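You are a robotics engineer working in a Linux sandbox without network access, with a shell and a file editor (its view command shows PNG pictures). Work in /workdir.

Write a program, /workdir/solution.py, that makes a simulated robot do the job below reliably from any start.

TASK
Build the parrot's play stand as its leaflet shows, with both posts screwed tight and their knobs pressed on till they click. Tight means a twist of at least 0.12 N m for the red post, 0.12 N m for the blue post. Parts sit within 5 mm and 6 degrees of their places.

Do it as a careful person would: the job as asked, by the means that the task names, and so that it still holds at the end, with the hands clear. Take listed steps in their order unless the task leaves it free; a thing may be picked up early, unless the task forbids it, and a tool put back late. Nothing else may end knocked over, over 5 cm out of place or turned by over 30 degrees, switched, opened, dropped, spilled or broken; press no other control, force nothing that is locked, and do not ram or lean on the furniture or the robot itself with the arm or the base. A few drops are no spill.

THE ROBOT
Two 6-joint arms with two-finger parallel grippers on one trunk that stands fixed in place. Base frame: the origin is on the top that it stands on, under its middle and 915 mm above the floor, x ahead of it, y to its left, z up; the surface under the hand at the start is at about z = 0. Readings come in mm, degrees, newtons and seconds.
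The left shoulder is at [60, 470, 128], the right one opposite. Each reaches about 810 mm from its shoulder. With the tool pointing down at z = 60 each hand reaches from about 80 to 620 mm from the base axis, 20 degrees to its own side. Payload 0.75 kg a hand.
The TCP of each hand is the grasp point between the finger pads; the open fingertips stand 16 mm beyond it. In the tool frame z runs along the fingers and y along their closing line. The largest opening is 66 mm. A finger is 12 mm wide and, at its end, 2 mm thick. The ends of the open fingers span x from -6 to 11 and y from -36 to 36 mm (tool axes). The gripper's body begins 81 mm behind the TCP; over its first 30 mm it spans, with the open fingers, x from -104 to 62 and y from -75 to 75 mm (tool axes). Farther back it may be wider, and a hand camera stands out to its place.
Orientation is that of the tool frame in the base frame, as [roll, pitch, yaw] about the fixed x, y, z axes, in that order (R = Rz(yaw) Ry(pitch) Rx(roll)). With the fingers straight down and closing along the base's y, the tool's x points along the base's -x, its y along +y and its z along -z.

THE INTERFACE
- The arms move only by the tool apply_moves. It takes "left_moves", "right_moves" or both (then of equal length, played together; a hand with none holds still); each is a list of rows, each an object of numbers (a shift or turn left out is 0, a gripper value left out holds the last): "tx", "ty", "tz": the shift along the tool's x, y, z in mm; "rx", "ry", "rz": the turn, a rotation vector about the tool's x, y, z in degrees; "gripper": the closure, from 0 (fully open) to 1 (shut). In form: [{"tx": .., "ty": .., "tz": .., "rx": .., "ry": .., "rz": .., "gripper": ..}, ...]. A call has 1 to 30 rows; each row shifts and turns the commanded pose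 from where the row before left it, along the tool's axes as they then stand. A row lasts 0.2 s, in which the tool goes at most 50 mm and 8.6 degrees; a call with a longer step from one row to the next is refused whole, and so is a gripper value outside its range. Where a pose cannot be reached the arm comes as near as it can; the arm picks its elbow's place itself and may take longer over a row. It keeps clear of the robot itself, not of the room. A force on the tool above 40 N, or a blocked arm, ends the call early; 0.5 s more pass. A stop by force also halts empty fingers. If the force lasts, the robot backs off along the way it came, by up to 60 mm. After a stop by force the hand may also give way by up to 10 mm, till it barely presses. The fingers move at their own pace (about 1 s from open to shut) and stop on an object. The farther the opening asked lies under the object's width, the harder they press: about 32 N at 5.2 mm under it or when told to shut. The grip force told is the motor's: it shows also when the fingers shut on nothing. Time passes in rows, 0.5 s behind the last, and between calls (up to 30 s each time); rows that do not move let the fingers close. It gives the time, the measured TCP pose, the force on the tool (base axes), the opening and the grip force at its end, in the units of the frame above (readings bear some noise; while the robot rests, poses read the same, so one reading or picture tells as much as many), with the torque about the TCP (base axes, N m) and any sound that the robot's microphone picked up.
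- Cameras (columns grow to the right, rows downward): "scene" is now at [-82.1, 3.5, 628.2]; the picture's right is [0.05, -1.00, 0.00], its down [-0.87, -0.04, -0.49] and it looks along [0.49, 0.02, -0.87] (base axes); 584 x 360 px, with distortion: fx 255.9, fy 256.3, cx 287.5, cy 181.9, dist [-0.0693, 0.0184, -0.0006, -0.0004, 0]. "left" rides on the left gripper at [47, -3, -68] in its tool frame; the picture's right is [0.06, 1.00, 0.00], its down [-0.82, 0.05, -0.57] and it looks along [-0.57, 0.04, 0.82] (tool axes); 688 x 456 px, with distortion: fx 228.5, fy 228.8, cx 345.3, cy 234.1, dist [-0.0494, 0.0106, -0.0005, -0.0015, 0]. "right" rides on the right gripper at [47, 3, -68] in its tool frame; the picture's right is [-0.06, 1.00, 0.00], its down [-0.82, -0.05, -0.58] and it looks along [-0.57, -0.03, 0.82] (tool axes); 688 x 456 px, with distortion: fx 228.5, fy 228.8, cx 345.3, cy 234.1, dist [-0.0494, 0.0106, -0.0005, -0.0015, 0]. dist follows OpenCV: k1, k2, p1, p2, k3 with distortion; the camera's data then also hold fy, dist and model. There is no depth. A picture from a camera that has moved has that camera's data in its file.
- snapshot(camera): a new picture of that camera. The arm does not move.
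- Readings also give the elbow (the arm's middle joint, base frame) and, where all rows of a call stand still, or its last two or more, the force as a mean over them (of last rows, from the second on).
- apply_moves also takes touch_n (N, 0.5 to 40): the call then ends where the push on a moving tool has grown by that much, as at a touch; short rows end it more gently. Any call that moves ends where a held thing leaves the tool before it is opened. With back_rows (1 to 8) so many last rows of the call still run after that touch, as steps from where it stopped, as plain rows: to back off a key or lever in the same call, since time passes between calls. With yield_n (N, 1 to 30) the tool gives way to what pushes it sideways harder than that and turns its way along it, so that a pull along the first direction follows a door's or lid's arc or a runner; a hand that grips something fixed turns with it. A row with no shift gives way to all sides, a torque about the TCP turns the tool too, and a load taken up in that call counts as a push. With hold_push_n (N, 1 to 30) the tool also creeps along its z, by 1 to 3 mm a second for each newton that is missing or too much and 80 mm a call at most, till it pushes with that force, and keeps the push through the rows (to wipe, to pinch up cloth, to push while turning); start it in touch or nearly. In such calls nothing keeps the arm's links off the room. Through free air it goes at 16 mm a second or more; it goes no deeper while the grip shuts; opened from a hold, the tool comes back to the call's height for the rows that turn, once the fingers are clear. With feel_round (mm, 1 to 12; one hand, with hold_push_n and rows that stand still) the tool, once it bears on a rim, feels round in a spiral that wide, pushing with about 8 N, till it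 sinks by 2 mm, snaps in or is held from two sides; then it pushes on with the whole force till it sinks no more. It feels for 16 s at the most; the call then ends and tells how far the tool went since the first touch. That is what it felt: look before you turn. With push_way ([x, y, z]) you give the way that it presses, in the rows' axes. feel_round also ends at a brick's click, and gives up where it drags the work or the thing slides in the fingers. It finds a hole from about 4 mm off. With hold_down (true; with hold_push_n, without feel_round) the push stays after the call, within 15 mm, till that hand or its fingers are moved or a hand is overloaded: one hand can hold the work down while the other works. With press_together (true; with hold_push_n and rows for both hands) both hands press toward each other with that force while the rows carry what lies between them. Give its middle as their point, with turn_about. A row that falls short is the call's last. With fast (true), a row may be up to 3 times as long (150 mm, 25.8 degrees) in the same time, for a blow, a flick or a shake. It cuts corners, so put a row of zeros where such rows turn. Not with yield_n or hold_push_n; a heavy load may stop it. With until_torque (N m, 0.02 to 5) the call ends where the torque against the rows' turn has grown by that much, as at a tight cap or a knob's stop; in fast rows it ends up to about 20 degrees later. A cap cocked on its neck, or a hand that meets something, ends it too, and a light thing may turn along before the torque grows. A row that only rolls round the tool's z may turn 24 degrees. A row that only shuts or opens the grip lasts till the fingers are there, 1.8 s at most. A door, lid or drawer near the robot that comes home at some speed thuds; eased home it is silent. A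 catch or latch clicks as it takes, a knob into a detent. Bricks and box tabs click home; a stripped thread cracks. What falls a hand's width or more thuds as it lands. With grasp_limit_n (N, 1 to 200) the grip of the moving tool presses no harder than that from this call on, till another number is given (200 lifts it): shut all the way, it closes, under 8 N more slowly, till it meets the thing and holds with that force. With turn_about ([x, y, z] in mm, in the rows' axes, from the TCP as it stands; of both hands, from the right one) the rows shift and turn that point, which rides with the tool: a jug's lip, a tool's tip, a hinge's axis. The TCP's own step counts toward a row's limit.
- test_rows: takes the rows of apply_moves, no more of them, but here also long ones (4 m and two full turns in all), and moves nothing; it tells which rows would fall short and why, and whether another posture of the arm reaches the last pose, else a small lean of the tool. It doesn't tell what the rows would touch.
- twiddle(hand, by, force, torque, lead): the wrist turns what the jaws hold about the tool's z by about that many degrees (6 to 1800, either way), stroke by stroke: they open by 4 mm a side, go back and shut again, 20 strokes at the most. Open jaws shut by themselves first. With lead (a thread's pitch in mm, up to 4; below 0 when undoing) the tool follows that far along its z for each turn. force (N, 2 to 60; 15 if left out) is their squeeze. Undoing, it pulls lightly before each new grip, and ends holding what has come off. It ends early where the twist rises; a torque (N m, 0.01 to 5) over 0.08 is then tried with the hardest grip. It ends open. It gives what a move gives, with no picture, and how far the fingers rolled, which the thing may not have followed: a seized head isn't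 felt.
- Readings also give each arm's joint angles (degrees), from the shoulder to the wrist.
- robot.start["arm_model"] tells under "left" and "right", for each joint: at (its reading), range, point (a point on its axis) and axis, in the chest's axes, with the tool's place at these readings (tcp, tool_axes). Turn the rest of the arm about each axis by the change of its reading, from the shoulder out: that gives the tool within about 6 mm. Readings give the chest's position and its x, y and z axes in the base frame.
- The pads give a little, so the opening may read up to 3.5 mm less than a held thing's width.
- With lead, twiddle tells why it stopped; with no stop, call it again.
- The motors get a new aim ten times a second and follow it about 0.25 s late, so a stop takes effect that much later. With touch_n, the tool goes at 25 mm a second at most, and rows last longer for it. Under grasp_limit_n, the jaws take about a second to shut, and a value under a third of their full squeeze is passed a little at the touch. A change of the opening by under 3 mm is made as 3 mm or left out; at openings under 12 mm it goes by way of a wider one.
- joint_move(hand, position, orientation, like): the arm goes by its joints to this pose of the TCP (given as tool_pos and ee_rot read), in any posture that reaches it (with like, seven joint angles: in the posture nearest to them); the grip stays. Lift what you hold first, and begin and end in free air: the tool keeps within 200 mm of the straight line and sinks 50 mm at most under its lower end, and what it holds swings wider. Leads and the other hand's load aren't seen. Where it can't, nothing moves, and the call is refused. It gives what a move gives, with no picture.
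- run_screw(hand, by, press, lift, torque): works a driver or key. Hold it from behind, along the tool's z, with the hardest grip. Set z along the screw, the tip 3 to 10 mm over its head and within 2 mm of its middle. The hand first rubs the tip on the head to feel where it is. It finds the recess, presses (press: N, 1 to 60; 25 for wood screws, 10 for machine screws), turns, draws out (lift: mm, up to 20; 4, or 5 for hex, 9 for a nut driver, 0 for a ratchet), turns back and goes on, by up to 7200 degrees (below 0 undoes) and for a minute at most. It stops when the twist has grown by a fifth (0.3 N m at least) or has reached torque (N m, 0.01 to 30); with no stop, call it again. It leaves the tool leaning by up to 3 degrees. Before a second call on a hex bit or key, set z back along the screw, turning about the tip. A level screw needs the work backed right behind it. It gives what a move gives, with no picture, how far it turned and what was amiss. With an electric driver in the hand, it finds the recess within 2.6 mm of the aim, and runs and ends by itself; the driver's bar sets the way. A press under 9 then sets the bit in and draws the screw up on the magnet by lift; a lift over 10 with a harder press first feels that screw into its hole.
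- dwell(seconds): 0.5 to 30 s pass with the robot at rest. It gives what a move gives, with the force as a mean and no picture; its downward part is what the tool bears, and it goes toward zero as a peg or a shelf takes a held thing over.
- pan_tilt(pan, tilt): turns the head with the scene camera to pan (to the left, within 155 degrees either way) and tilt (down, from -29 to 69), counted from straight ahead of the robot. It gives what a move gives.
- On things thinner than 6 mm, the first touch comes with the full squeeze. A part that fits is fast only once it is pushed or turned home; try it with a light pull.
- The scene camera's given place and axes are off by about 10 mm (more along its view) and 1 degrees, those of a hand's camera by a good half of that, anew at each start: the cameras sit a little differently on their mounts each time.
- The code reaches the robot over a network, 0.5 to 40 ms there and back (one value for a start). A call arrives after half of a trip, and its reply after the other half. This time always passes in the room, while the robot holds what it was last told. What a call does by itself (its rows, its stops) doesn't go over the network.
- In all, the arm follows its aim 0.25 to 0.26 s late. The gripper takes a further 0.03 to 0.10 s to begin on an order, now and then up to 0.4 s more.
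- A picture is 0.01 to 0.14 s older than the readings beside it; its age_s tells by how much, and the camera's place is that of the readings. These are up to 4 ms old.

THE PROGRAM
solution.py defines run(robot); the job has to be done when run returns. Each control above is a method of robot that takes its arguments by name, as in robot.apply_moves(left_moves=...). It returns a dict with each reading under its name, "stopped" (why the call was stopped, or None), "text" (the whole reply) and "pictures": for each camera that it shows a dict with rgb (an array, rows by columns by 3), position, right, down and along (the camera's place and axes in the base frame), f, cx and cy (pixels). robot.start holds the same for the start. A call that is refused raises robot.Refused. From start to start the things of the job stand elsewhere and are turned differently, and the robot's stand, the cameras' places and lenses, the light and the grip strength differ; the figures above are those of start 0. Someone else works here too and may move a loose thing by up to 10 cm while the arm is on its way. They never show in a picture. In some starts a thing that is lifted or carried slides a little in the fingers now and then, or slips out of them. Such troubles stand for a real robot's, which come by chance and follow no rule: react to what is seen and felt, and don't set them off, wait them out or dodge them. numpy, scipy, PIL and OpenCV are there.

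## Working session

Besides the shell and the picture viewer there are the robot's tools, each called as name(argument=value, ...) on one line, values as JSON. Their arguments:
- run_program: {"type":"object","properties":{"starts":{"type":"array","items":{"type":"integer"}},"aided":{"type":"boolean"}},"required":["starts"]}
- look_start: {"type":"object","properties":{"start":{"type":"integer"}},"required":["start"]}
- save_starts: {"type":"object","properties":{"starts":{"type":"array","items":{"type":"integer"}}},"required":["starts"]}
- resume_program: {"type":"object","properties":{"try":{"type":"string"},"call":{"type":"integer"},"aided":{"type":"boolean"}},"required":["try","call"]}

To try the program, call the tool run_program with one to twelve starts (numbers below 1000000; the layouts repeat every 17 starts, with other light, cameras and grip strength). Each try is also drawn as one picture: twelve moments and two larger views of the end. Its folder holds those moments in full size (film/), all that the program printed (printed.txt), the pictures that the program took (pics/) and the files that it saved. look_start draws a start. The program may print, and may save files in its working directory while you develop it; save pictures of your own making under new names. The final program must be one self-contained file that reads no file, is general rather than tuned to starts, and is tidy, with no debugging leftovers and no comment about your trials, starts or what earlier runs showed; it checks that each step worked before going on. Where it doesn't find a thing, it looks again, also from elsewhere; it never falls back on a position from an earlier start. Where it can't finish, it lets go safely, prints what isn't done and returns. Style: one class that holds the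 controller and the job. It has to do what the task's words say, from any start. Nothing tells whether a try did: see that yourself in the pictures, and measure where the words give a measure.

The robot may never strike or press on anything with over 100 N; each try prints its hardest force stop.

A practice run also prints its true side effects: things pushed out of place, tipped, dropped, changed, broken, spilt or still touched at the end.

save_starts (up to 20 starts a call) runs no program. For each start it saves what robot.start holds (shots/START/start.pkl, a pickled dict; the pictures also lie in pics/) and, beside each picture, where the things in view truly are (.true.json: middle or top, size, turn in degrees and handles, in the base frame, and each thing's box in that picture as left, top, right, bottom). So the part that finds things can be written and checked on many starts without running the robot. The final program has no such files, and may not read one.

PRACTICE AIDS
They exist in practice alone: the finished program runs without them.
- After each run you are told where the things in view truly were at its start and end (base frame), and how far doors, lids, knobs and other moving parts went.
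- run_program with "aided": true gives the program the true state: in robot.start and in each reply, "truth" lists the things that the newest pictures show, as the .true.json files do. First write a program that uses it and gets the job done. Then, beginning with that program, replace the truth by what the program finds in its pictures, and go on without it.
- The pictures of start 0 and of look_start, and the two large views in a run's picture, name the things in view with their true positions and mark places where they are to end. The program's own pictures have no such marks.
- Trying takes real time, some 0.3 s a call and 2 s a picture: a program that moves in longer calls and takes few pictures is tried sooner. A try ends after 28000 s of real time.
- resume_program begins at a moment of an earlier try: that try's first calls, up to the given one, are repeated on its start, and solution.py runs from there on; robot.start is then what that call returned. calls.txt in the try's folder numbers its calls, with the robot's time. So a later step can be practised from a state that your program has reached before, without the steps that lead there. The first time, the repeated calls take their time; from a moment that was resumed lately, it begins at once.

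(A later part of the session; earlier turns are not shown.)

run_program(starts=[132,133,134,135,136,137,138,139,140,141,142,148], aided=false)

```text
start 132: the program ran to its end; ended at 954 s after 710 calls; force stops 0; side effects: none; picture: runs/074_start132/film.png
truly, at the start (base frame, mm): play stand base middle [267.0, -90.0, 18.0], turned -90.0 degrees; ladder side middle [343.0, -355.0, 72.0], turned 2.0 degrees; ladder side middle [403.0, -353.0, 72.0], turned 2.0 degrees; ladder rung middle [241.0, -304.0, 12.0], turned -88.0 degrees; ladder rung middle [243.0, -364.0, 12.0], turned -88.0 degrees; ladder rung middle [245.0, -424.0, 12.0], turned -88.0 degrees; ladder rung middle [247.0, -484.0, 12.0], turned -88.0 degrees; treat cup middle [144.0, 309.0, 22.0], turned -84.0 degrees; treat cup middle [154.0, 219.0, 22.0], turned -84.0 degrees; yellow chew ring middle [387.0, -473.0, 13.0], turned -88.0 degrees; green chew ring middle [240.0, 194.0, 13.0], turned -84.0 degrees; perch middle [252.0, 132.0, 14.0], turned 6.0 degrees; red post middle [316.0, 328.0, 111.0], turned -84.0 degrees; red knob middle [228.0, 328.0, 18.0], turned -84.0 degrees; blue post middle [324.0, 253.0, 111.0], turned -84.0 degrees; blue knob middle [234.0, 266.0, 18.0], turned -84.0 degrees
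truly, at the end (base frame, mm): play stand base middle [263.0, -87.0, 18.0], turned -90.0 degrees; ladder side middle [233.0, -42.0, 77.0], turned -90.0 degrees; ladder side middle [233.0, -133.0, 77.0], turned -90.0 degrees; ladder rung middle [180.0, -88.0, 52.0], turned 0.0 degrees; ladder rung middle [215.0, -87.0, 80.0], turned 0.0 degrees; ladder rung middle [250.0, -87.0, 108.0], turned 0.0 degrees; ladder rung middle [285.0, -88.0, 136.0], turned 0.0 degrees; treat cup middle [209.0, -191.0, 43.0], turned -127.0 degrees; treat cup middle [207.0, 14.0, 43.0], turned -83.0 degrees; yellow chew ring middle [335.0, 22.0, 34.0], turned -128.0 degrees; green chew ring middle [335.0, -194.0, 34.0], turned 143.0 degrees; perch middle [335.0, -87.0, 195.0], turned 90.0 degrees; red post middle [335.0, 21.0, 115.0], turned -21.0 degrees; red knob middle [335.0, 21.0, 218.0], turned -70.0 degrees; blue post middle [336.0, -195.0, 115.0], turned 156.0 degrees; blue knob middle [336.0, -195.0, 218.0], turned -127.0 degrees
The play stand is built.

start 133: the program ran to its end; ended at 995 s after 739 calls; force stops 0; side effects: none; picture: runs/074_start133/film.png
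truly, at the start (base frame, mm): play stand base middle [267.0, -90.0, 18.0], turned -90.0 degrees; ladder side middle [368.0, -375.0, 72.0], turned 11.0 degrees; ladder side middle [427.0, -364.0, 72.0], turned 11.0 degrees; ladder rung middle [259.0, -341.0, 12.0], turned -79.0 degrees; ladder rung middle [271.0, -400.0, 12.0], turned -79.0 degrees; ladder rung middle [282.0, -458.0, 12.0], turned -79.0 degrees; ladder rung middle [293.0, -517.0, 12.0], turned -79.0 degrees; treat cup middle [162.0, 304.0, 22.0], turned -90.0 degrees; treat cup middle [162.0, 214.0, 22.0], turned -90.0 degrees; yellow chew ring middle [429.0, -486.0, 13.0], turned -79.0 degrees; green chew ring middle [245.0, 179.0, 13.0], turned -90.0 degrees; perch middle [250.0, 117.0, 14.0], turned 0.0 degrees; red post middle [335.0, 304.0, 111.0], turned -90.0 degrees; red knob middle [247.0, 314.0, 18.0], turned -90.0 degrees; blue post middle [335.0, 229.0, 111.0], turned -90.0 degrees; blue knob middle [247.0, 252.0, 18.0], turned -90.0 degrees
truly, at the end (base frame, mm): play stand base middle [263.0, -89.0, 18.0], turned -90.0 degrees; ladder side middle [233.0, -43.0, 77.0], turned -90.0 degrees; ladder side middle [233.0, -134.0, 77.0], turned -90.0 degrees; ladder rung middle [180.0, -89.0, 52.0], turned 0.0 degrees; ladder rung middle [216.0, -88.0, 80.0], turned 0.0 degrees; ladder rung middle [251.0, -88.0, 108.0], turned 0.0 degrees; ladder rung middle [286.0, -90.0, 137.0], turned 0.0 degrees; treat cup middle [209.0, -191.0, 43.0], turned -119.0 degrees; treat cup middle [209.0, 12.0, 43.0], turned -104.0 degrees; yellow chew ring middle [334.0, 19.0, 34.0], turned -109.0 degrees; green chew ring middle [334.0, -197.0, 34.0], turned 136.0 degrees; perch middle [335.0, -90.0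, 195.0], turned -90.0 degrees; red post middle [335.0, 19.0, 115.0], turned -34.0 degrees; red knob middle [335.0, 19.0, 218.0], turned -104.0 degrees; blue post middle [334.0, -197.0, 115.0], turned -119.0 degrees; blue knob middle [334.0, -197.0, 218.0], turned -135.0 degrees
truly, parts that move: first island drawer slides from 0 (shut) to 400 (open) mm: 0 at the start, 0 to 0 on the way, 0 at the end
Trouble with the blue post: a pose is out of reach
The play stand is built.

start 134: the program ran to its end; ended at 972 s after 717 calls; force stops 0; side effects: none; picture: runs/074_start134/film.png
truly, at the start (base frame, mm): play stand base middle [267.0, -90.0, 18.0], turned -90.0 degrees; ladder side middle [361.0, -371.0, 72.0], turned -3.0 degrees; ladder side middle [421.0, -375.0, 72.0], turned -3.0 degrees; ladder rung middle [264.0, -312.0, 12.0], turned -93.0 degrees; ladder rung middle [261.0, -372.0, 12.0], turned -93.0 degrees; ladder rung middle [258.0, -432.0, 12.0], turned -93.0 degrees; ladder rung middle [255.0, -492.0, 12.0], turned -93.0 degrees; treat cup middle [186.0, 328.0, 22.0], turned -99.0 degrees; treat cup middle [172.0, 240.0, 22.0], turned -99.0 degrees; yellow chew ring middle [395.0, -493.0, 13.0], turned -93.0 degrees; green chew ring middle [249.0, 192.0, 13.0], turned -99.0 degrees; perch middle [244.0, 130.0, 14.0], turned -9.0 degrees; red post middle [357.0, 301.0, 111.0], turned -99.0 degrees; red knob middle [272.0, 325.0, 18.0], turned -99.0 degrees; blue post middle [346.0, 227.0, 111.0], turned -99.0 degrees; blue knob middle [262.0, 264.0, 18.0], turned -99.0 degrees
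truly, at the end (base frame, mm): play stand base middle [263.0, -88.0, 18.0], turned -91.0 degrees; ladder side middle [233.0, -43.0, 77.0], turned -91.0 degrees; ladder side middle [232.0, -134.0, 77.0], turned -91.0 degrees; ladder rung middle [180.0, -88.0, 53.0], turned -1.0 degrees; ladder rung middle [286.0, -92.0, 137.0], turned -1.0 degrees; ladder rung middle [251.0, -90.0, 109.0], turned -1.0 degrees; ladder rung middle [216.0, -89.0, 81.0], turned -1.0 degrees; treat cup middle [209.0, 13.0, 43.0], turned -129.0 degrees; treat cup middle [208.0, -190.0, 43.0], turned -70.0 degrees; yellow chew ring middle [335.0, 18.0, 34.0], turned -110.0 degrees; green chew ring middle [333.0, -196.0, 34.0], turned -179.0 degrees; perch middle [335.0, -90.0, 195.0], turned -91.0 degrees; red post middle [336.0, 19.0, 115.0], turned -42.0 degrees; red knob middle [336.0, 19.0, 218.0], turned -131.0 degrees; blue post middle [333.0, -197.0, 115.0], turned -108.0 degrees; blue knob middle [333.0, -197.0, 218.0], turned -158.0 degrees
truly, parts that move: first island drawer slides from 0 (shut) to 400 (open) mm: 0 at the start, 0 to 0 on the way, 0 at the end
Trouble with the green ring: the green ring is not where it was
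The play stand is built.

start 135: the program ran to its end; ended at 944 s after 713 calls; force stops 0; side effects: none; picture: runs/074_start135/film.png
truly, at the start (base frame, mm): play stand base middle [267.0, -90.0, 18.0], turned -90.0 degrees; ladder side middle [339.0, -372.0, 72.0], turned 15.0 degrees; ladder side middle [397.0, -356.0, 72.0], turned 15.0 degrees; ladder rung middle [228.0, -345.0, 12.0], turned -75.0 degrees; ladder rung middle [244.0, -403.0, 12.0], turned -75.0 degrees; ladder rung middle [259.0, -461.0, 12.0], turned -75.0 degrees; ladder rung middle [274.0, -519.0, 12.0], turned -75.0 degrees; treat cup middle [154.0, 306.0, 22.0], turned -83.0 degrees; treat cup middle [165.0, 217.0, 22.0], turned -83.0 degrees; yellow chew ring middle [408.0, -477.0, 13.0], turned -75.0 degrees; green chew ring middle [252.0, 192.0, 13.0], turned -83.0 degrees; perch middle [264.0, 131.0, 14.0], turned 7.0 degrees; red post middle [326.0, 327.0, 111.0], turned -83.0 degrees; red knob middle [237.0, 327.0, 18.0], turned -83.0 degrees; blue post middle [335.0, 253.0, 111.0], turned -83.0 degrees; blue knob middle [245.0, 265.0, 18.0], turned -83.0 degrees
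truly, at the end (base frame, mm): play stand base middle [263.0, -92.0, 18.0], turned -91.0 degrees; ladder side middle [232.0, -136.0, 77.0], turned -91.0 degrees; ladder side middle [235.0, -46.0, 77.0], turned -92.0 degrees; ladder rung middle [181.0, -90.0, 52.0], turned -1.0 degrees; ladder rung middle [216.0, -90.0, 80.0], turned -2.0 degrees; ladder rung middle [251.0, -92.0, 108.0], turned -1.0 degrees; ladder rung middle [286.0, -92.0, 136.0], turned -1.0 degrees; treat cup middle [207.0, -193.0, 43.0], turned -115.0 degrees; treat cup middle [212.0, 10.0, 43.0], turned -100.0 degrees; yellow chew ring middle [337.0, 14.0, 34.0], turned -107.0 degrees; green chew ring middle [331.0, -202.0, 34.0], turned -172.0 degrees; perch middle [336.0, -94.0, 195.0], turned 88.0 degrees; red post middle [338.0, 14.0, 115.0], turned -28.0 degrees; red knob middle [338.0, 14.0, 218.0], turned -113.0 degrees; blue post middle [333.0, -202.0, 115.0], turned 157.0 degrees; blue knob middle [333.0, -202.0, 218.0], turned -147.0 degrees
The play stand is built.

start 136: the program ran to its end; ended at 953 s after 709 calls; force stops 0; side effects: none; picture: runs/074_start136/film.png
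truly, at the start (base frame, mm): play stand base middle [263.0, -74.0, 18.0], turned -173.0 degrees; ladder side middle [358.0, -336.0, 72.0], turned 15.0 degrees; ladder side middle [416.0, -321.0, 72.0], turned 15.0 degrees; ladder rung middle [247.0, -310.0, 12.0], turned -75.0 degrees; ladder rung middle [263.0, -368.0, 12.0], turned -75.0 degrees; ladder rung middle [278.0, -426.0, 12.0], turned -75.0 degrees; ladder rung middle [294.0, -484.0, 12.0], turned -75.0 degrees; treat cup middle [191.0, 311.0, 22.0], turned -91.0 degrees; treat cup middle [190.0, 221.0, 22.0], turned -91.0 degrees; yellow chew ring middle [427.0, -442.0, 13.0], turned -75.0 degrees; green chew ring middle [272.0, 185.0, 13.0], turned -91.0 degrees; perch middle [277.0, 123.0, 14.0], turned -1.0 degrees; red post middle [364.0, 309.0, 111.0], turned -91.0 degrees; red knob middle [276.0, 320.0, 18.0], turned -91.0 degrees; blue post middle [363.0, 234.0, 111.0], turned -91.0 degrees; blue knob middle [276.0, 258.0, 18.0], turned -91.0 degrees
truly, at the end (base frame, mm): play stand base middle [261.0, -79.0, 18.0], turned -175.0 degrees; ladder side middle [303.0, -44.0, 77.0], turned -175.0 degrees; ladder side middle [213.0, -52.0, 77.0], turned -175.0 degrees; ladder rung middle [253.0, 4.0, 52.0], turned -85.0 degrees; ladder rung middle [257.0, -30.0, 80.0], turned -85.0 degrees; ladder rung middle [260.0, -65.0, 109.0], turned -85.0 degrees; ladder rung middle [264.0, -101.0, 136.0], turned -85.0 degrees; treat cup middle [153.0, -34.0, 43.0], turned -55.0 degrees; treat cup middle [357.0, -14.0, 43.0], turned -160.0 degrees; yellow chew ring middle [374.0, -141.0, 34.0], turned -175.0 degrees; green chew ring middle [159.0, -161.0, 34.0], turned 110.0 degrees; perch middle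 [267.0, -150.0, 195.0], turned 5.0 degrees; red post middle [375.0, -140.0, 115.0], turned -6.0 degrees; red knob middle [375.0, -140.0, 218.0], turned -10.0 degrees; blue post middle [160.0, -160.0, 115.0], turned 76.0 degrees; blue knob middle [160.0, -160.0, 218.0], turned -56.0 degrees
truly, parts that move: second island drawer slides from 0 (shut) to 400 (open) mm: 0 at the start, 0 to 0 on the way, 0 at the end
The play stand is built.

start 137: the program ran to its end; ended at 1136 s after 802 calls; force stops 0; side effects: none; picture: runs/074_start137/film.png
truly, at the start (base frame, mm): play stand base middle [267.0, -90.0, 18.0], turned -90.0 degrees; ladder side middle [362.0, -366.0, 72.0], turned 8.0 degrees; ladder side middle [421.0, -357.0, 72.0], turned 8.0 degrees; ladder rung middle [255.0, -327.0, 12.0], turned -82.0 degrees; ladder rung middle [264.0, -387.0, 12.0], turned -82.0 degrees; ladder rung middle [273.0, -446.0, 12.0], turned -82.0 degrees; ladder rung middle [281.0, -505.0, 12.0], turned -82.0 degrees; treat cup middle [182.0, 324.0, 22.0], turned -91.0 degrees; treat cup middle [179.0, 234.0, 22.0], turned -91.0 degrees; yellow chew ring middle [419.0, -479.0, 13.0], turned -82.0 degrees; green chew ring middle [262.0, 197.0, 13.0], turned -91.0 degrees; perch middle [265.0, 134.0, 14.0], turned -1.0 degrees; red post middle [354.0, 319.0, 111.0], turned -91.0 degrees; red knob middle [267.0, 332.0, 18.0], turned -91.0 degrees; blue post middle [353.0, 244.0, 111.0], turned -91.0 degrees; blue knob middle [265.0, 270.0, 18.0], turned -91.0 degrees
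truly, at the end (base frame, mm): play stand base middle [265.0, -89.0, 18.0], turned -91.0 degrees; ladder side middle [234.0, -133.0, 77.0], turned -91.0 degrees; ladder side middle [236.0, -43.0, 77.0], turned -91.0 degrees; ladder rung middle [182.0, -87.0, 52.0], turned -1.0 degrees; ladder rung middle [287.0, -89.0, 136.0], turned -1.0 degrees; ladder rung middle [217.0, -88.0, 80.0], turned -1.0 degrees; ladder rung middle [252.0, -87.0, 108.0], turned -1.0 degrees; treat cup middle [211.0, 14.0, 43.0], turned -122.0 degrees; treat cup middle [207.0, -188.0, 43.0], turned -61.0 degrees; yellow chew ring middle [339.0, 18.0, 34.0], turned -98.0 degrees; green chew ring middle [335.0, -199.0, 34.0], turned 179.0 degrees; perch middle [337.0, -90.0, 195.0], turned 89.0 degrees; red post middle [339.0, 17.0, 115.0], turned -25.0 degrees; red knob middle [339.0, 17.0, 218.0], turned -119.0 degrees; blue post middle [335.0, -198.0, 115.0], turned 144.0 degrees; blue knob middle [335.0, -198.0, 218.0], turned -166.0 degrees
truly, parts that move: second island drawer slides from 0 (shut) to 400 (open) mm: 0 at the start, 0 to 0 on the way, 0 at the end
Trouble with the blue knob: the blue knob is not where it was
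Trouble with the side 2: the side 2 has slid back to where it was
The play stand is built.

start 138: the program ran to its end; ended at 1040 s after 746 calls; force stops 0; side effects: none; picture: runs/074_start138/film.png
truly, at the start (base frame, mm): play stand base middle [267.0, -90.0, 18.0], turned -90.0 degrees; ladder side middle [358.0, -378.0, 72.0], turned 4.0 degrees; ladder side middle [418.0, -373.0, 72.0], turned 4.0 degrees; ladder rung middle [255.0, -332.0, 12.0], turned -86.0 degrees; ladder rung middle [259.0, -391.0, 12.0], turned -86.0 degrees; ladder rung middle [264.0, -451.0, 12.0], turned -86.0 degrees; ladder rung middle [269.0, -511.0, 12.0], turned -86.0 degrees; treat cup middle [168.0, 288.0, 22.0], turned -86.0 degrees; treat cup middle [174.0, 199.0, 22.0], turned -86.0 degrees; yellow chew ring middle [408.0, -494.0, 13.0], turned -86.0 degrees; green chew ring middle [259.0, 169.0, 13.0], turned -86.0 degrees; perch middle [268.0, 107.0, 14.0], turned 4.0 degrees; red post middle [341.0, 299.0, 111.0], turned -86.0 degrees; red knob middle [252.0, 304.0, 18.0], turned -86.0 degrees; blue post middle [346.0, 225.0, 111.0], turned -86.0 degrees; blue knob middle [256.0, 242.0, 18.0], turned -86.0 degrees
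truly, at the end (base frame, mm): play stand base middle [262.0, -88.0, 18.0], turned -90.0 degrees; ladder side middle [233.0, -43.0, 77.0], turned -90.0 degrees; ladder side middle [233.0, -133.0, 77.0], turned -90.0 degrees; ladder rung middle [180.0, -88.0, 52.0], turned 0.0 degrees; ladder rung middle [215.0, -88.0, 80.0], turned 0.0 degrees; ladder rung middle [250.0, -88.0, 108.0], turned 0.0 degrees; ladder rung middle [285.0, -88.0, 136.0], turned 0.0 degrees; treat cup middle [208.0, -189.0, 43.0], turned -112.0 degrees; treat cup middle [209.0, 12.0, 43.0], turned -89.0 degrees; yellow chew ring middle [334.0, 19.0, 34.0], turned -101.0 degrees; green chew ring middle [333.0, -196.0, 34.0], turned 37.0 degrees; perch middle [335.0, -88.0, 195.0], turned 90.0 degrees; red post middle [335.0, 19.0, 115.0], turned 48.0 degrees; red knob middle [335.0, 19.0, 218.0], turned -105.0 degrees; blue post middle [334.0, -197.0, 115.0], turned -104.0 degrees; blue knob middle [334.0, -197.0, 218.0], turned -133.0 degrees
Trouble with the green ring: the green ring is not where it was
The play stand is built.

start 139: the program ran to its end; ended at 1036 s after 759 calls; force stops 0; side effects: none; picture: runs/074_start139/film.png
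truly, at the start (base frame, mm): play stand base middle [268.0, -88.0, 18.0], turned -90.0 degrees; ladder side middle [348.0, -375.0, 72.0], turned 2.0 degrees; ladder side middle [408.0, -373.0, 72.0], turned 2.0 degrees; ladder rung middle [246.0, -324.0, 12.0], turned -88.0 degrees; ladder rung middle [248.0, -384.0, 12.0], turned -88.0 degrees; ladder rung middle [250.0, -444.0, 12.0], turned -88.0 degrees; ladder rung middle [252.0, -504.0, 12.0], turned -88.0 degrees; treat cup middle [178.0, 322.0, 22.0], turned -97.0 degrees; treat cup middle [166.0, 233.0, 22.0], turned -97.0 degrees; yellow chew ring middle [392.0, -493.0, 13.0], turned -88.0 degrees; green chew ring middle [244.0, 188.0, 13.0], turned -97.0 degrees; perch middle [241.0, 126.0, 14.0], turned -7.0 degrees; red post middle [349.0, 300.0, 111.0], turned -97.0 degrees; red knob middle [263.0, 321.0, 18.0], turned -97.0 degrees; blue post middle [340.0, 226.0, 111.0], turned -97.0 degrees; blue knob middle [255.0, 260.0, 18.0], turned -97.0 degrees
truly, at the end (base frame, mm): play stand base middle [266.0, -86.0, 18.0], turned -89.0 degrees; ladder side middle [235.0, -41.0, 77.0], turned -89.0 degrees; ladder side middle [237.0, -132.0, 77.0], turned -89.0 degrees; ladder rung middle [184.0, -87.0, 52.0], turned 1.0 degrees; ladder rung middle [219.0, -86.0, 80.0], turned 1.0 degrees; ladder rung middle [254.0, -85.0, 108.0], turned 1.0 degrees; ladder rung middle [289.0, -84.0, 136.0], turned 1.0 degrees; treat cup middle [214.0, -187.0, 43.0], turned -150.0 degrees; treat cup middle [210.0, 15.0, 43.0], turned -111.0 degrees; yellow chew ring middle [337.0, 24.0, 34.0], turned -127.0 degrees; green chew ring middle [340.0, -192.0, 34.0], turned 174.0 degrees; perch middle [338.0, -84.0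, 195.0], turned -89.0 degrees; red post middle [336.0, 24.0, 115.0], turned -51.0 degrees; red knob middle [336.0, 24.0, 218.0], turned -128.0 degrees; blue post middle [340.0, -192.0, 115.0], turned -107.0 degrees; blue knob middle [340.0, -192.0, 218.0], turned -118.0 degrees
truly, parts that move: first island drawer slides from 0 (shut) to 400 (open) mm: 0 at the start, 0 to 0 on the way, 0 at the end; second island drawer slides from 0 (shut) to 400 (open) mm: 0 at the start, 0 to 0 on the way, 0 at the end
Trouble with the red post: the red post has slid back to where it was
Trouble with the perch: the perch has slipped out of the fingers
Trouble with the blue knob: the blue knob is not where it was
The play stand is built.

start 140: the program ran to its end; ended at 948 s after 755 calls; force stops 0; side effects: none; picture: runs/074_start140/film.png
truly, at the start (base frame, mm): play stand base middle [238.0, -112.0, 18.0], turned -3.0 degrees; ladder side middle [349.0, -360.0, 72.0], turned 6.0 degrees; ladder side middle [408.0, -354.0, 72.0], turned 6.0 degrees; ladder rung middle [244.0, -316.0, 12.0], turned -84.0 degrees; ladder rung middle [250.0, -375.0, 12.0], turned -84.0 degrees; ladder rung middle [256.0, -435.0, 12.0], turned -84.0 degrees; ladder rung middle [261.0, -495.0, 12.0], turned -84.0 degrees; treat cup middle [183.0, 290.0, 22.0], turned -89.0 degrees; treat cup middle [185.0, 200.0, 22.0], turned -89.0 degrees; yellow chew ring middle [400.0, -475.0, 13.0], turned -84.0 degrees; green chew ring middle [269.0, 167.0, 13.0], turned -89.0 degrees; perch middle [275.0, 105.0, 14.0], turned 1.0 degrees; red post middle [356.0, 294.0, 111.0], turned -89.0 degrees; red knob middle [268.0, 302.0, 18.0], turned -89.0 degrees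; blue post middle [358.0, 219.0, 111.0], turned -89.0 degrees; blue knob middle [269.0, 240.0, 18.0], turned -89.0 degrees
truly, at the end (base frame, mm): play stand base middle [236.0, -111.0, 18.0], turned -4.0 degrees; ladder side middle [189.0, -137.0, 77.0], turned -4.0 degrees; ladder side middle [279.0, -144.0, 77.0], turned -4.0 degrees; ladder rung middle [230.0, -193.0, 52.0], turned -94.0 degrees; ladder rung middle [233.0, -158.0, 80.0], turned -94.0 degrees; ladder rung middle [235.0, -123.0, 108.0], turned -94.0 degrees; ladder rung middle [236.0, -88.0, 136.0], turned -94.0 degrees; treat cup middle [334.0, -172.0, 43.0], turned -78.0 degrees; treat cup middle [131.0, -160.0, 43.0], turned 163.0 degrees; yellow chew ring middle [132.0, -31.0, 34.0], turned -30.0 degrees; green chew ring middle [348.0, -47.0, 34.0], turned -28.0 degrees; perch middle [241.0, -39.0, 195.0], turned 176.0 degrees; red post middle [133.0, -32.0, 115.0], turned -134.0 degrees; red knob middle [133.0, -32.0, 218.0], turned -124.0 degrees; blue post middle [348.0, -46.0, 115.0], turned -109.0 degrees; blue knob middle [348.0, -46.0, 218.0], turned 26.0 degrees
The play stand is built.

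start 141: the program ran to its end; ended at 998 s after 794 calls; force stops 0; side effects: none; picture: runs/074_start141/film.png
truly, at the start (base frame, mm): play stand base middle [267.0, -90.0, 18.0], turned -90.0 degrees; ladder side middle [340.0, -383.0, 72.0], turned 0.0 degrees; ladder side middle [400.0, -383.0, 72.0], turned 0.0 degrees; ladder rung middle [240.0, -329.0, 12.0], turned -90.0 degrees; ladder rung middle [240.0, -389.0, 12.0], turned -90.0 degrees; ladder rung middle [240.0, -449.0, 12.0], turned -90.0 degrees; ladder rung middle [240.0, -509.0, 12.0], turned -90.0 degrees; treat cup middle [155.0, 323.0, 22.0], turned -88.0 degrees; treat cup middle [158.0, 233.0, 22.0], turned -88.0 degrees; yellow chew ring middle [380.0, -503.0, 13.0], turned -90.0 degrees; green chew ring middle [243.0, 202.0, 13.0], turned -88.0 degrees; perch middle [251.0, 140.0, 14.0], turned 2.0 degrees; red post middle [328.0, 331.0, 111.0], turned -88.0 degrees; red knob middle [239.0, 337.0, 18.0], turned -88.0 degrees; blue post middle [331.0, 256.0, 111.0], turned -88.0 degrees; blue knob middle [242.0, 275.0, 18.0], turned -88.0 degrees
truly, at the end (base frame, mm): play stand base middle [263.0, -91.0, 18.0], turned -91.0 degrees; ladder side middle [234.0, -46.0, 77.0], turned -91.0 degrees; ladder side middle [232.0, -136.0, 77.0], turned -91.0 degrees; ladder rung middle [181.0, -89.0, 52.0], turned -1.0 degrees; ladder rung middle [251.0, -91.0, 108.0], turned -1.0 degrees; ladder rung middle [216.0, -90.0, 80.0], turned -1.0 degrees; ladder rung middle [286.0, -92.0, 136.0], turned -1.0 degrees; treat cup middle [211.0, 12.0, 43.0], turned -104.0 degrees; treat cup middle [205.0, -191.0, 43.0], turned -74.0 degrees; yellow chew ring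 middle [337.0, 15.0, 34.0], turned -127.0 degrees; green chew ring middle [331.0, -200.0, 34.0], turned -178.0 degrees; perch middle [334.0, -93.0, 195.0], turned 89.0 degrees; red post middle [337.0, 15.0, 115.0], turned -28.0 degrees; red knob middle [337.0, 15.0, 218.0], turned -149.0 degrees; blue post middle [332.0, -201.0, 115.0], turned 152.0 degrees; blue knob middle [332.0, -201.0, 218.0], turned -150.0 degrees
truly, parts that move: second island drawer slides from 0 (shut) to 400 (open) mm: 0 at the start, 0 to 0 on the way, 0 at the end
The play stand is built.

start 142: the program ran to its end; ended at 951 s after 716 calls; force stops 0; side effects: none; picture: runs/074_start142/film.png
truly, at the start (base frame, mm): play stand base middle [267.0, -90.0, 18.0], turned -90.0 degrees; ladder side middle [354.0, -366.0, 72.0], turned 17.0 degrees; ladder side middle [411.0, -349.0, 72.0], turned 17.0 degrees; ladder rung middle [243.0, -344.0, 12.0], turned -73.0 degrees; ladder rung middle [260.0, -401.0, 12.0], turned -73.0 degrees; ladder rung middle [278.0, -459.0, 12.0], turned -73.0 degrees; ladder rung middle [295.0, -516.0, 12.0], turned -73.0 degrees; treat cup middle [159.0, 308.0, 22.0], turned -91.0 degrees; treat cup middle [158.0, 218.0, 22.0], turned -91.0 degrees; yellow chew ring middle [427.0, -469.0, 13.0], turned -73.0 degrees; green chew ring middle [241.0, 182.0, 13.0], turned -91.0 degrees; perch middle [245.0, 120.0, 14.0], turned -1.0 degrees; red post middle [332.0, 306.0, 111.0], turned -91.0 degrees; red knob middle [244.0, 317.0, 18.0], turned -91.0 degrees; blue post middle [331.0, 231.0, 111.0], turned -91.0 degrees; blue knob middle [244.0, 255.0, 18.0], turned -91.0 degrees
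truly, at the end (base frame, mm): play stand base middle [261.0, -91.0, 18.0], turned -91.0 degrees; ladder side middle [231.0, -135.0, 77.0], turned -91.0 degrees; ladder side middle [231.0, -45.0, 77.0], turned -91.0 degrees; ladder rung middle [178.0, -90.0, 52.0], turned 0.0 degrees; ladder rung middle [214.0, -90.0, 80.0], turned -1.0 degrees; ladder rung middle [249.0, -91.0, 108.0], turned -1.0 degrees; ladder rung middle [283.0, -91.0, 136.0], turned -1.0 degrees; treat cup middle [207.0, 11.0, 43.0], turned -108.0 degrees; treat cup middle [206.0, -190.0, 43.0], turned -62.0 degrees; yellow chew ring middle [334.0, 16.0, 34.0], turned -106.0 degrees; green chew ring middle [332.0, -199.0, 34.0], turned 133.0 degrees; perch middle [333.0, -92.0, 195.0], turned 89.0 degrees; red post middle [334.0, 16.0, 115.0], turned -45.0 degrees; red knob middle [334.0, 16.0, 218.0], turned -107.0 degrees; blue post middle [332.0, -200.0, 115.0], turned -108.0 degrees; blue knob middle [332.0, -200.0, 218.0], turned -151.0 degrees
The play stand is built.

start 148: the program ran to its end; ended at 1003 s after 702 calls; force stops 0; side effects: none; picture: runs/074_start148/film.png
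truly, at the start (base frame, mm): play stand base middle [225.0, -79.0, 18.0], turned 7.0 degrees; ladder side middle [334.0, -352.0, 72.0], turned 9.0 degrees; ladder side middle [393.0, -343.0, 72.0], turned 9.0 degrees; ladder rung middle [227.0, -315.0, 12.0], turned -81.0 degrees; ladder rung middle [236.0, -374.0, 12.0], turned -81.0 degrees; ladder rung middle [246.0, -434.0, 12.0], turned -81.0 degrees; ladder rung middle [256.0, -493.0, 12.0], turned -81.0 degrees; treat cup middle [151.0, 290.0, 22.0], turned -91.0 degrees; treat cup middle [149.0, 200.0, 22.0], turned -91.0 degrees; yellow chew ring middle [393.0, -464.0, 13.0], turned -81.0 degrees; green chew ring middle [232.0, 164.0, 13.0], turned -91.0 degrees; perch middle [236.0, 102.0, 14.0], turned -1.0 degrees; red post middle [324.0, 287.0, 111.0], turned -91.0 degrees; red knob middle [236.0, 299.0, 18.0], turned -91.0 degrees; blue post middle [323.0, 212.0, 111.0], turned -91.0 degrees; blue knob middle [235.0, 237.0, 18.0], turned -91.0 degrees
truly, at the end (base frame, mm): play stand base middle [220.0, -80.0, 18.0], turned 10.0 degrees; ladder side middle [181.0, -117.0, 77.0], turned 10.0 degrees; ladder side middle [270.0, -101.0, 77.0], turned 10.0 degrees; ladder rung middle [235.0, -161.0, 52.0], turned -80.0 degrees; ladder rung middle [229.0, -127.0, 80.0], turned -80.0 degrees; ladder rung middle [223.0, -92.0, 108.0], turned -80.0 degrees; ladder rung middle [216.0, -58.0, 136.0], turned -80.0 degrees; treat cup middle [151.0, 290.0, 22.0], turned -91.0 degrees; treat cup middle [150.0, 200.0, 22.0], turned -91.0 degrees; yellow chew ring middle [101.0, -28.0, 34.0], turned -28.0 degrees; green chew ring middle [314.0, 9.0, 34.0], turned 68.0 degrees; perch middle [208.0, -9.0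, 195.0], turned 10.0 degrees; red post middle [102.0, -27.0, 115.0], turned -138.0 degrees; red knob middle [102.0, -27.0, 218.0], turned -127.0 degrees; blue post middle [314.0, 10.0, 115.0], turned -94.0 degrees; blue knob middle [314.0, 10.0, 218.0], turned -110.0 degrees
Trouble with the cup 1: no hand can take the cup 1 to its place
Trouble with the cup 2: no hand can take the cup 2 to its place
Trouble with the cup 1: no hand can take the cup 1 to its place
Trouble with the cup 2: no hand can take the cup 2 to its place
Trouble with the cup 1: no hand can take the cup 1 to its place
Trouble with the cup 2: no hand can take the cup 2 to its place
Trouble with the cup 1: no hand can take the cup 1 to its place
Trouble with the cup 2: no hand can take the cup 2 to its place
Trouble with the cup 1: no hand can take the cup 1 to its place
Trouble with the cup 2: no hand can take the cup 2 to its place
Trouble with the cup 1: no hand can take the cup 1 to its place
Trouble with the cup 2: no hand can take the cup 2 to its place
Trouble with the cup 1: no hand can take the cup 1 to its place
Trouble with the cup 2: no hand can take the cup 2 to its place
Trouble with the cup 1: no hand can take the cup 1 to its place
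Giving up: the cup 1 could not be put in its place
Not done: cup 1, cup 2
```

```bash
cd /workdir && cp solution.py final_074.py && cp -r src src_074 && ls runs/074_start148 && tail -5 runs/074_start148/calls.txt && cat src/i_handling.py
```

```text
calls.txt
film
film.png
pics
printed.txt
solution.py
698 999.7 s apply_moves
699 999.7 s snapshot
700 1000.0 s snapshot
701 1003.4 s apply_moves
702 1003.4 s snapshot

    # ------------------------------------------------------------ steering by sight

    def other(self, arm):
        return self.arms[HANDS[arm.hand == 'left']]

    def tool_for(self, arm, node, place):
        return place if node is arm.tool else place @ inverse(node.place)

    def look_both(self, arm):
        """Looks with a hand's camera, and with the other one if it is watching; each thing keeps its better match."""
        self.look(arm.hand)
        if self.watching:
            matches = [(thing.share, thing.shown) for thing in self.known()]
            self.look(self.other(arm).hand)
            for thing, match in zip(self.known(), matches):
                thing.share, thing.shown = max(match, (thing.share, thing.shown), key=lambda match: match[0] * min(match[1], 15))

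    def after_contact(self, arm):
        self.loosen(self.base, (0.5, 0.5, 0, 0, 0, 0.2))
        self.allow_slip(arm, 0.7)
        self.look_both(arm)

    def offsets(self, arm, node, goal, landing=False):
        """How a node, the tool or what it holds, lies to a goal.

        errors holds the sideways misses of its two ends, its tilt and its height, and rates how each joint changes
        them.  With landing, the misses and the tilt are those that it would have if the shoulder alone lowered it there.
        """
        place, slopes = self.locate(node)
        joints, misses = slopes[:, arm.at[:6]], apply(place, node.ends) - apply(goal, node.ends)
        shifts = np.array([joints[:3] + cross(joints[3:].T, end).T for end in apply(place, node.ends)])
        both = np.c_[np.r_[misses[:, :2].ravel(), gap(goal, place)[3:5], misses[:, 2].mean()],
                     np.vstack([*shifts[:, :2], joints[3:5], shifts[:, 2].mean(0)])]
        if landing:
            both[:6] -= np.outer(both[:6, 2], both[6] / both[6, 2])
        return Record(errors=both[:, 0], rates=both[:, 1:], aside=sideways(both[:, 0]), tilt=length(both[4:6, 0]),
                      height=both[6, 0], lowest=misses[:, 2].min(), highest=misses[:, 2].max())

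    def approach(self, arm, node, goal, now, height, leave):
        """Takes a step toward a pose so high over the goal: by the wrist if that will do, else by the whole arm."""
        errors = now.errors - height * np.eye(7)[6]
        if now.aside > 45 or now.tilt > 30:
            raise Trouble(f'the {arm.hand} hand is far from where it should be')
        change = trim(errors, now.rates, WRIST)
        if abs((errors + now.rates @ change)[6]) > leave:
            change = trim(errors, now.rates, WRIST + SHOULDER_JOINT)
        rest = errors + now.rates @ change
        if now.aside < 6 and abs(errors[6]) < 12 and sideways(rest) < 0.4 and length(rest[4:6]) < 1.4:
            self.creep(arm, change)
        else:
            self.glide(arm, self.tool_for(arm, node, shifted(goal, height * Z)), 6.0)

    def steer(self, arm, node, goal, within, tries=3, looked=False, target=None):
        """Brings a node to the pose that goal() gives, with a look before each step; a target has to stay in its place."""
        for attempt in range(tries + 3):
            if attempt or not looked:
                self.look(arm.hand)
            if target and target.share < 0.3 and target.shown > 15:
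                raise Trouble(f'the {target.name} is not where it was')
            now, leave = self.offsets(arm, node, goal()), max(within, 1.8)
            self.report('  miss', now.errors, now.aside)
            spare = 2.0 * max(attempt - tries + 1, 0)
            if now.aside < within + spare and max(abs(now.height), now.tilt) < leave + spare:
                return
            self.approach(arm, node, goal(), now, 0, leave - 0.5)
        raise Trouble(f'the {arm.hand} hand does not get where it should')

    def reach(self, arm, tool):
        q = self.joints_to(arm, tool)
        if leeway(q - arm.errors[:6]) < -2.5:
            raise Trouble(f'the {arm.hand} arm cannot reach')
        self.travel(arm, q)

    def back_off(self, arm, distance):
        self.glide(arm, self.where(arm.tool) @ pose(-distance * Z))

    def lift(self, arm, height):
        """Raises the tool straight up, or by the shoulder alone where the arm is too far stretched for that."""
        tool = shifted(self.where(arm.tool), height * Z)
        if self.reaches(arm, tool):
            self.glide(arm, tool, 10.0, free=False)
        else:
            self.creep(arm, height / self.offsets(arm, arm.tool, tool).rates[6, 1] * SHOULDER_JOINT, free=False)

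    # ------------------------------------------------------------ taking and leaving

    def descents(self, thing, tools, rise):
        """The ways of the tool that lower a part from so high to where the tool has these poses, and back off from it."""
        led = shifted(tools[..., None, :, :], np.linspace(rise, 0, int(rise / 45) + 2)[:, None] * Z)
        return np.concatenate([led, led[..., -1:, :, :] @ pose(-thing.style.back * Z)], -3)

    def rate_descents(self, arm, thing, tools, rise):
        return self.rate(arm, self.descents(thing, tools, rise), thing.style.width + 15)[0]

    def choose(self, thing, start, end, rise):
        """The best way to take a part at start, with the fingers closing about level, to lower it to end from so high."""
        best, style = Record(cost=np.inf), thing.style
        holds = style.turns @ style.holds[:, None]
        slants = np.abs((start @ holds)[..., 2, 1])
        level = slants < 0.4
        taken, costs = start @ holds[level], np.full(level.shape, np.inf)
        ways = np.stack([taken @ pose(-style.back * Z), taken, shifted(taken, 30 * Z)], 1)
        for arm in self.arms.values():
            costs[level] = self.rate(arm, ways, style.opening)[0] + 12 * np.maximum(slants[level] - 0.08, 0)
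            usable = np.flatnonzero(costs.min(1) < np.inf)
            for kind, onward in zip(usable, self.rate_descents(arm, thing, end @ holds[usable], rise)):
                cost = style.costs[kind] + costs[kind].min() + onward.min()
                if cost < best.cost:
                    best = Record(cost=cost, arm=arm, hold=style.holds[kind], turn=style.turns[costs[kind].argmin()])
        return best

    def check_hold(self, arm):
        """Looks at the held part, which may have slid down between the fingers by more than a look would follow."""
        thing, held, down = arm.held, arm.held.place, -self.where(arm.tool)[2, :3] * [1, 0, 1]
        self.allow_slip(arm, 1)
        picture = self.look(arm.hand)
        self.try_guesses(arm.hand, picture, thing, shifted(held, np.outer((7, 14, 22, 30), down)),
                         np.c_[np.r_[4 * down, 0, 0, 0], 2 * self.slips(thing)], 0.08 * thing.shown + 4)

    def take(self, thing, way):
        """Picks a part up."""
        def hold(back=0.0):
            tool = self.where(thing) @ way.turn @ way.hold @ pose(-back * Z)
            if abs(tool[2, 1]) > 0.55:
                raise Trouble(f'the {thing.name} does not lie as it seemed')
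            return tool

        def come_over(height):
            self.park(self.other(arm))
            arm.closure = 1 - style.opening / OPEN
            self.reach(arm, shifted(hold(style.back), height * Z))

        arm, style, heights = way.arm, thing.style, np.array([45, 30, 15, 0])
        come_over(heights[(self.rate(arm, shifted(hold(style.back), heights[:, None] * Z)[:, None], style.opening)[0] < np.inf).argmax()])
        if self.check_on_parts(arm):
            raise Trouble('a part has been moved')
        come_over(0)
        self.loosen(thing, (1.5, 1.5, 0, 0, 0, turnable(thing.form, thing.place)))
        picture = self.look(arm.hand)
        self.report('at hand', thing.share, thing.shown)
        if thing.share < 0.65 and self.has_moved(arm.hand, picture, thing) or thing.share < 0.4:
            thing.found = False
            raise Trouble(f'the {thing.name} is not where it was')
        self.steer(arm, arm.tool, lambda: hold(style.back), 2.5, 2, looked=True, target=thing)
        self.glide(arm, hold(), 8.0)
        self.steer(arm, arm.tool, hold, 1.5, 2, target=thing)
        thing.handled = True
        self.grip(arm, 0, grasp_limit_n=200)
        self.report('gripped', thing.name, arm.opening, self.reading[arm.hand + '_finger_force'])
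        if not -6 < arm.opening - style.width < 3:
            raise Trouble(f'the fingers have missed the {thing.name}')
        start = self.where(thing) @ way.turn
        self.put(thing, inverse(self.where(arm.tool)) @ start, np.full(6, 1.2), arm.tool)
        arm.held, arm.taken, arm.grasped = thing, (start, self.where(arm.tool)), arm.opening
        self.lift(arm, 30)
        self.check_hold(arm)
        self.report('in hand', gap(inverse(way.hold), thing.place))
        risen = self.offsets(arm, thing, start)
        if risen.highest < 6:
            self.let_go(arm, start, (3, 3, 0.7, 0.5, 0.5, 3 * turnable(thing.form, start)))
            raise Trouble(f'the {thing.name} has slid back to where it was')
        if risen.lowest < 22:
            self.lift(arm, 35 - risen.lowest)

    def carry(self, arm, ends, rise):
        """Takes the held part to so high over the best of these poses, and tells which that is."""
        thing = arm.held
        for _ in range(3):
            held = thing.place
            tools = ends @ inverse(held)
            costs = self.rate_descents(arm, thing, tools, rise)
            if costs.min() == np.inf:
                raise Misheld(f'the {thing.name} cannot be put there as it is held')
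            self.reach(arm, shifted(tools[costs.argmin()], rise * Z))
            self.check_hold(arm)
            self.report('slid', gap(held, thing.place), thing.share, thing.shown)
            if length(gap(held, thing.place).reshape(2, 3)).max() < 7:
                break
        return costs.argmin()

    def let_go(self, arm, place, spreads, parent=None):
        """Opens the fingers round the held part, which should come to rest at that place, backs off and looks at it."""
        thing, arm.held = arm.held, None
        self.put(thing, place, spreads, parent)
        self.grip(arm, thing.style.width + 15)
        self.back_off(arm, thing.style.back)
        self.look_both(arm)

    def free_spots(self, thing):
        """Lists of poses at which a part could rest: on the base, and then on the bare table between the arms."""
        lie = thing.form.lies[thing.kind == 'post']
        lies = about(2, np.arange(0, (thing.form.period or 360) if turnable(thing.form, lie) else 1, 45.0)) @ lie
        others = [other for other in self.known() if other is not thing and other is not self.base]
        spots = (self.where(self.base) @ pose(lattice([0], (-70, -30, 5), [BASE_TOP]))[:, None] @ lies).reshape(-1, 4, 4)
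        beads = moved_spheres(shifted(spots, 2 * Z), thing.form.beads)
        yield spots[(self.room(beads, others).min(1) > 15) & (self.room(beads, [self.base]).min(1) > 0) & (thing.kind != 'post')]
        for arm in self.arms.values():
            self.park(arm)
        picture = self.look('scene')
        xs, ys = np.arange(20.0, 520, 4), np.arange(-260.0, 260, 4)
        pixels = pixels_of(picture, lattice(xs, ys, [0])).reshape(len(xs), len(ys), 2)
        light, strength = [cv2.medianBlur(sample(image, pixels), 5) for image in (picture.light, picture.strength)]
        bare = (light > np.percentile(light, 85) - 0.17) & (strength < 0.11) & in_view(picture, pixels)
        room = 4 * cv2.distanceTransform(np.pad(bare, 1).astype(np.uint8), cv2.DIST_L2, 5)[1:-1, 1:-1]
        spots = (pose(lattice(xs[::4], ys[::4], [0]))[:, None] @ lies).reshape(-1, 4, 4)
        beads = moved_spheres(spots, thing.form.beads)
        spots = spots[(sample(room, (beads[..., 1::-1] - [ys[0], xs[0]]) / 4) > beads[..., 3] + 8).all(1)]
        yield spots[np.argsort(np.max([length(spots[:, :3, 3] - shoulder) for shoulder in SHOULDERS.values()], 0))][:40]

    def hand_over(self, thing, worth):
        """Sets a part down at a spot from where it can be taken to its seat, if both ways cost less than it is worth."""
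        best = (worth, None, None)
        for spots in self.free_spots(thing):
            for spot in spots:
                onward = self.choose(thing, spot, self.seat_of(thing), thing.style.rise)
                way = self.choose(thing, self.where(thing), spot, 25) if onward.cost < best[0] else onward
                if way.cost + onward.cost < best[0]:
                    best = (way.cost + onward.cost, way, spot)
            if best[1]:
                break
        _, way, spot = best
        if way:
            self.report('hand over', best[0], spot[:3, 3], way.arm.hand)
            self.take(thing, way)
            self.set_down(way.arm, spot[None])

    def set_down(self, arm, spots):
        """Leaves the held part at the best of these spots, from as low as the hand can get with it."""
        thing = arm.held
        ends = (np.asarray(spots)[:, None] @ thing.style.turns).reshape(-1, 4, 4)
        fall = next((fall for fall in (0, 4, 7, 14, 23, 33) if
                     self.rate_descents(arm, thing, self.tool_for(arm, thing, shifted(ends, fall * Z)), 25).min() < 6 + fall / 4), 33)
        spot = ends[self.carry(arm, shifted(ends, fall * Z), 25)]
        self.steer(arm, thing, lambda: shifted(spot, (15 + fall) * Z), 4.0, 1)
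        spot = pose(np.r_[self.where(thing)[:2, 3], spot[2, 3]], spot[:3, :3])
        self.glide(arm, self.tool_for(arm, thing, shifted(spot, (fall - 2) * Z)), 4.0, free=False)
        self.let_go(arm, spot, (3, 3, 0.7, 0.3, 0.3, 3 * turnable(thing.form, spot)))

    def put_back(self, arm):
        """Leaves the held part where it was taken from, with the hand turned as it was then."""
        thing, (place, tool) = arm.held, arm.taken
        tool = shifted(tool, apply(place, thing.form.middle) - apply(tool @ thing.place, thing.form.middle))
        dip = apply(place, thing.form.beads[:, :3])[:, 2].min() - apply(tool @ thing.place, thing.form.beads[:, :3])[:, 2].min()
        self.reach(arm, shifted(tool, (30 + dip) * Z))
        with suppress(Trouble):
            self.glide(arm, tool, 4.0, free=False)
        self.let_go(arm, place, (4, 4, 0.7, 0.5, 0.5, 4 * turnable(thing.form, place)))

    def put_aside(self, arm):
        """Leaves the held part at any free spot, or else where it came from."""
        for spots in self.free_spots(arm.held):
            try:
                if len(spots):
                    return self.set_down(arm, spots)
            except Trouble:
                if not arm.held:
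                    raise
        self.put_back(arm)

    # ------------------------------------------------------------ fitting

    def seat_of(self, thing):
        return self.where(self.base) @ thing.seat

    def is_seated(self, thing):
        """Whether a part is believed to rest at its seat, fast or not."""
        if not thing.found or self.holder(thing):
            return False
        place = inverse(self.seat_of(thing)) @ self.where(thing)
        ends = apply(place, thing.ends)
        misses = min(ends - thing.ends, ends[::-1] - thing.ends, key=lambda misses: length(misses).max())
        upright = angle_between(place[:3, 2], Z) <= thing.style.tilt
        return upright and length(misses[:, :2]).max() < 5 and -9 < misses[:, 2].min() and misses[:, 2].max() < thing.style.rest + 4

    def hover(self, arm, goal, within):
        """Brings the held part just over goal(), to where it is about to land on it."""
        for attempt in range(8):
            now = self.offsets(arm, arm.held, goal(), landing=True)
            self.report('  aim', now.errors, now.aside)
            if now.aside < within + 0.9 and now.tilt < 1.6 and 0.7 < now.lowest and now.height < 11 or attempt == 7:
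                return now
            self.approach(arm, arm.held, goal(), now, 4.5 + now.height - now.lowest, 2.5)
            self.look_both(arm)

    def work_in(self, arm, goal, depth, rubs=RUBS):
        """Rubs the held part about on what it bears on till it has sunk so far under goal(); tells whether it did.

        Each rub aims so far short along the part's x, and swings it so far along its x, along its y and about its z.
        A part that has begun to sink is pushed on instead.
        """
        rubs, pushes = list(rubs), 2
        while True:
            self.after_contact(arm)
            now = self.offsets(arm, arm.held, goal(0))
            self.report('rim', now.errors, now.highest)
            sinking = pushes > 0 and now.height < -1.7 and now.highest < -0.6
            if now.highest < -depth or not (rubs or sinking) or now.aside > 7 or now.tilt > 5:
                return now.highest < -depth
            rub, pushes = RUBS[0] if sinking else rubs.pop(0), pushes - sinking
            aim = goal(rub[0])
            now = self.offsets(arm, arm.held, aim)
            across = unit(np.cross(Z, np.diff(apply(aim, arm.held.ends), axis=0)[0]))[:2]
            swings = np.array([np.tile(aim[:2, 0], 2), np.tile(aim[:2, 1], 2), np.r_[across, -across]]) * np.c_[list(rub[1:])]
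            steps = [trim(np.r_[errors, 0, 0, 0], now.rates, WRIST, level=True) for errors in (now.errors[:4], *swings)]
            down = (1.8 if sinking else 0.9) + max(now.lowest, 0)
            self.wiggle(arm, steps[0] - down / now.rates[6, 1] * SHOULDER_JOINT, np.array(steps[1:]))

    def pass_rim(self, arm, seat, rim, within):
        """Lowers the held part past a rim; seat(height) gives its pose that high over its seat."""
        def goal(short):
            return shifted(seat(rim), aside) @ pose(-short * np.sign(cant) * X) @ about(1, cant)

        thing, style = arm.held, arm.held.style
        cants = style.cant * np.array(BOTH)
        cant = cants[self.rate(arm, (seat(rim) @ about(1, cants) @ inverse(thing.place))[:, None], arm.opening)[0].argmin()]
        drift = np.zeros(3)
        for attempt in range(7):
            aside = 0.35 * np.sqrt(attempt) * turn(137 * attempt * Z) @ X - drift
            now = self.hover(arm, lambda: goal(style.rubs[0][0]), within)
            change = trim(np.r_[now.errors[:6], 0], now.rates, WRIST)
            self.creep(arm, change - (now.highest + now.rates[6] @ change + 3.5) / now.rates[6, 1] * SHOULDER_JOINT, free=False)
            if self.work_in(arm, goal, 2.2, style.rubs):
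                return
            now = self.offsets(arm, thing, seat(rim))
            drift[:2] = np.clip(0.5 * drift[:2] + 0.25 * (now.errors[:2] + now.errors[2:4]), -1.2, 1.2)
            self.lift(arm, 6 - min(now.lowest, 0))
            self.after_contact(arm)
            if self.rate_descents(arm, thing, self.tool_for(arm, thing, seat(0))[None], rim)[0] == np.inf:
                raise Misheld(f'the {thing.name} has turned too far in the fingers')
        raise Trouble(f'the {thing.name} does not go in')

    def fetch(self, thing):
        """Takes a part so that it can be brought to its seat, by way of the other hand if need be."""
        for attempt in range(2):
            way = self.choose(thing, self.where(thing), self.seat_of(thing), thing.style.rise)
            if way.cost < (np.inf if attempt else 8):
                self.report('way', thing.name, way.cost, way.arm.hand, way.hold[:3, 3])
                return self.take(thing, way)
            if not attempt:
                self.hand_over(thing, way.cost - 2)
        raise Blocked(f'no hand can take the {thing.name} to its place')

    def bring(self, arm):
        """Takes the held part to its seat and leaves it there."""
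        thing, style = arm.held, arm.held.style
        spin = style.turns[self.carry(arm, self.seat_of(thing) @ style.turns, style.rise)]

        def seat(height):
            return shifted(self.seat_of(thing) @ spin, height * Z)

        self.checkpoint('hover')
        way = self.descents(thing, self.tool_for(arm, thing, seat(0)), style.rise)
        self.watching = style.within[-1] < 1 and self.watch(self.other(arm), apply(seat(style.rims[-1] + 3), style.ends), way)
        self.look_both(arm)
        if self.base.share < 0.3 and self.base.shown > 40:
            self.base.found = False
            raise Trouble('the base is not where it was')
        for rim, within in zip(style.rims, style.within):
            self.pass_rim(arm, seat, rim, within)
        low = style.rest + style.fall
        for height in np.linspace(rim - 5, low - 2.5, int(rim / 45) + 2)[1:]:
            self.glide(arm, self.tool_for(arm, thing, seat(height)), 5.0, free=False)
            if height > low:
                self.after_contact(arm)
        self.work_in(arm, lambda short: seat(low + 3), 0)
        self.leave_seated(arm)

    def leave_seated(self, arm):
        """Lets go of a part at its seat.  One that binds when it is well in is left to settle: a pull would drag the stand."""
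        thing, style = arm.held, arm.held.style
        height = self.offsets(arm, thing, self.seat_of(thing)).highest
        short = max(height - style.rest - style.fall - 3, 0)
        if short and height > min(style.rims[-1] - 7, 24):
            raise Trouble(f'the {thing.name} does not go all the way down')
        place = thing.seat if style.fall else shifted(inverse(self.where(self.base)) @ self.where(thing), -short / 2 * Z)
        self.let_go(arm, place, (0.8 if style.fall else 1.5) + short / 2 * np.eye(6)[2], self.base)
        self.watching = False
        self.report('left at', gap(self.seat_of(thing), self.where(thing)), thing.share, thing.shown)
        if not self.is_seated(thing) or thing.share < 0.35 and thing.shown > 15:
            raise Trouble(f'the {thing.name} has not stayed in its place')
```

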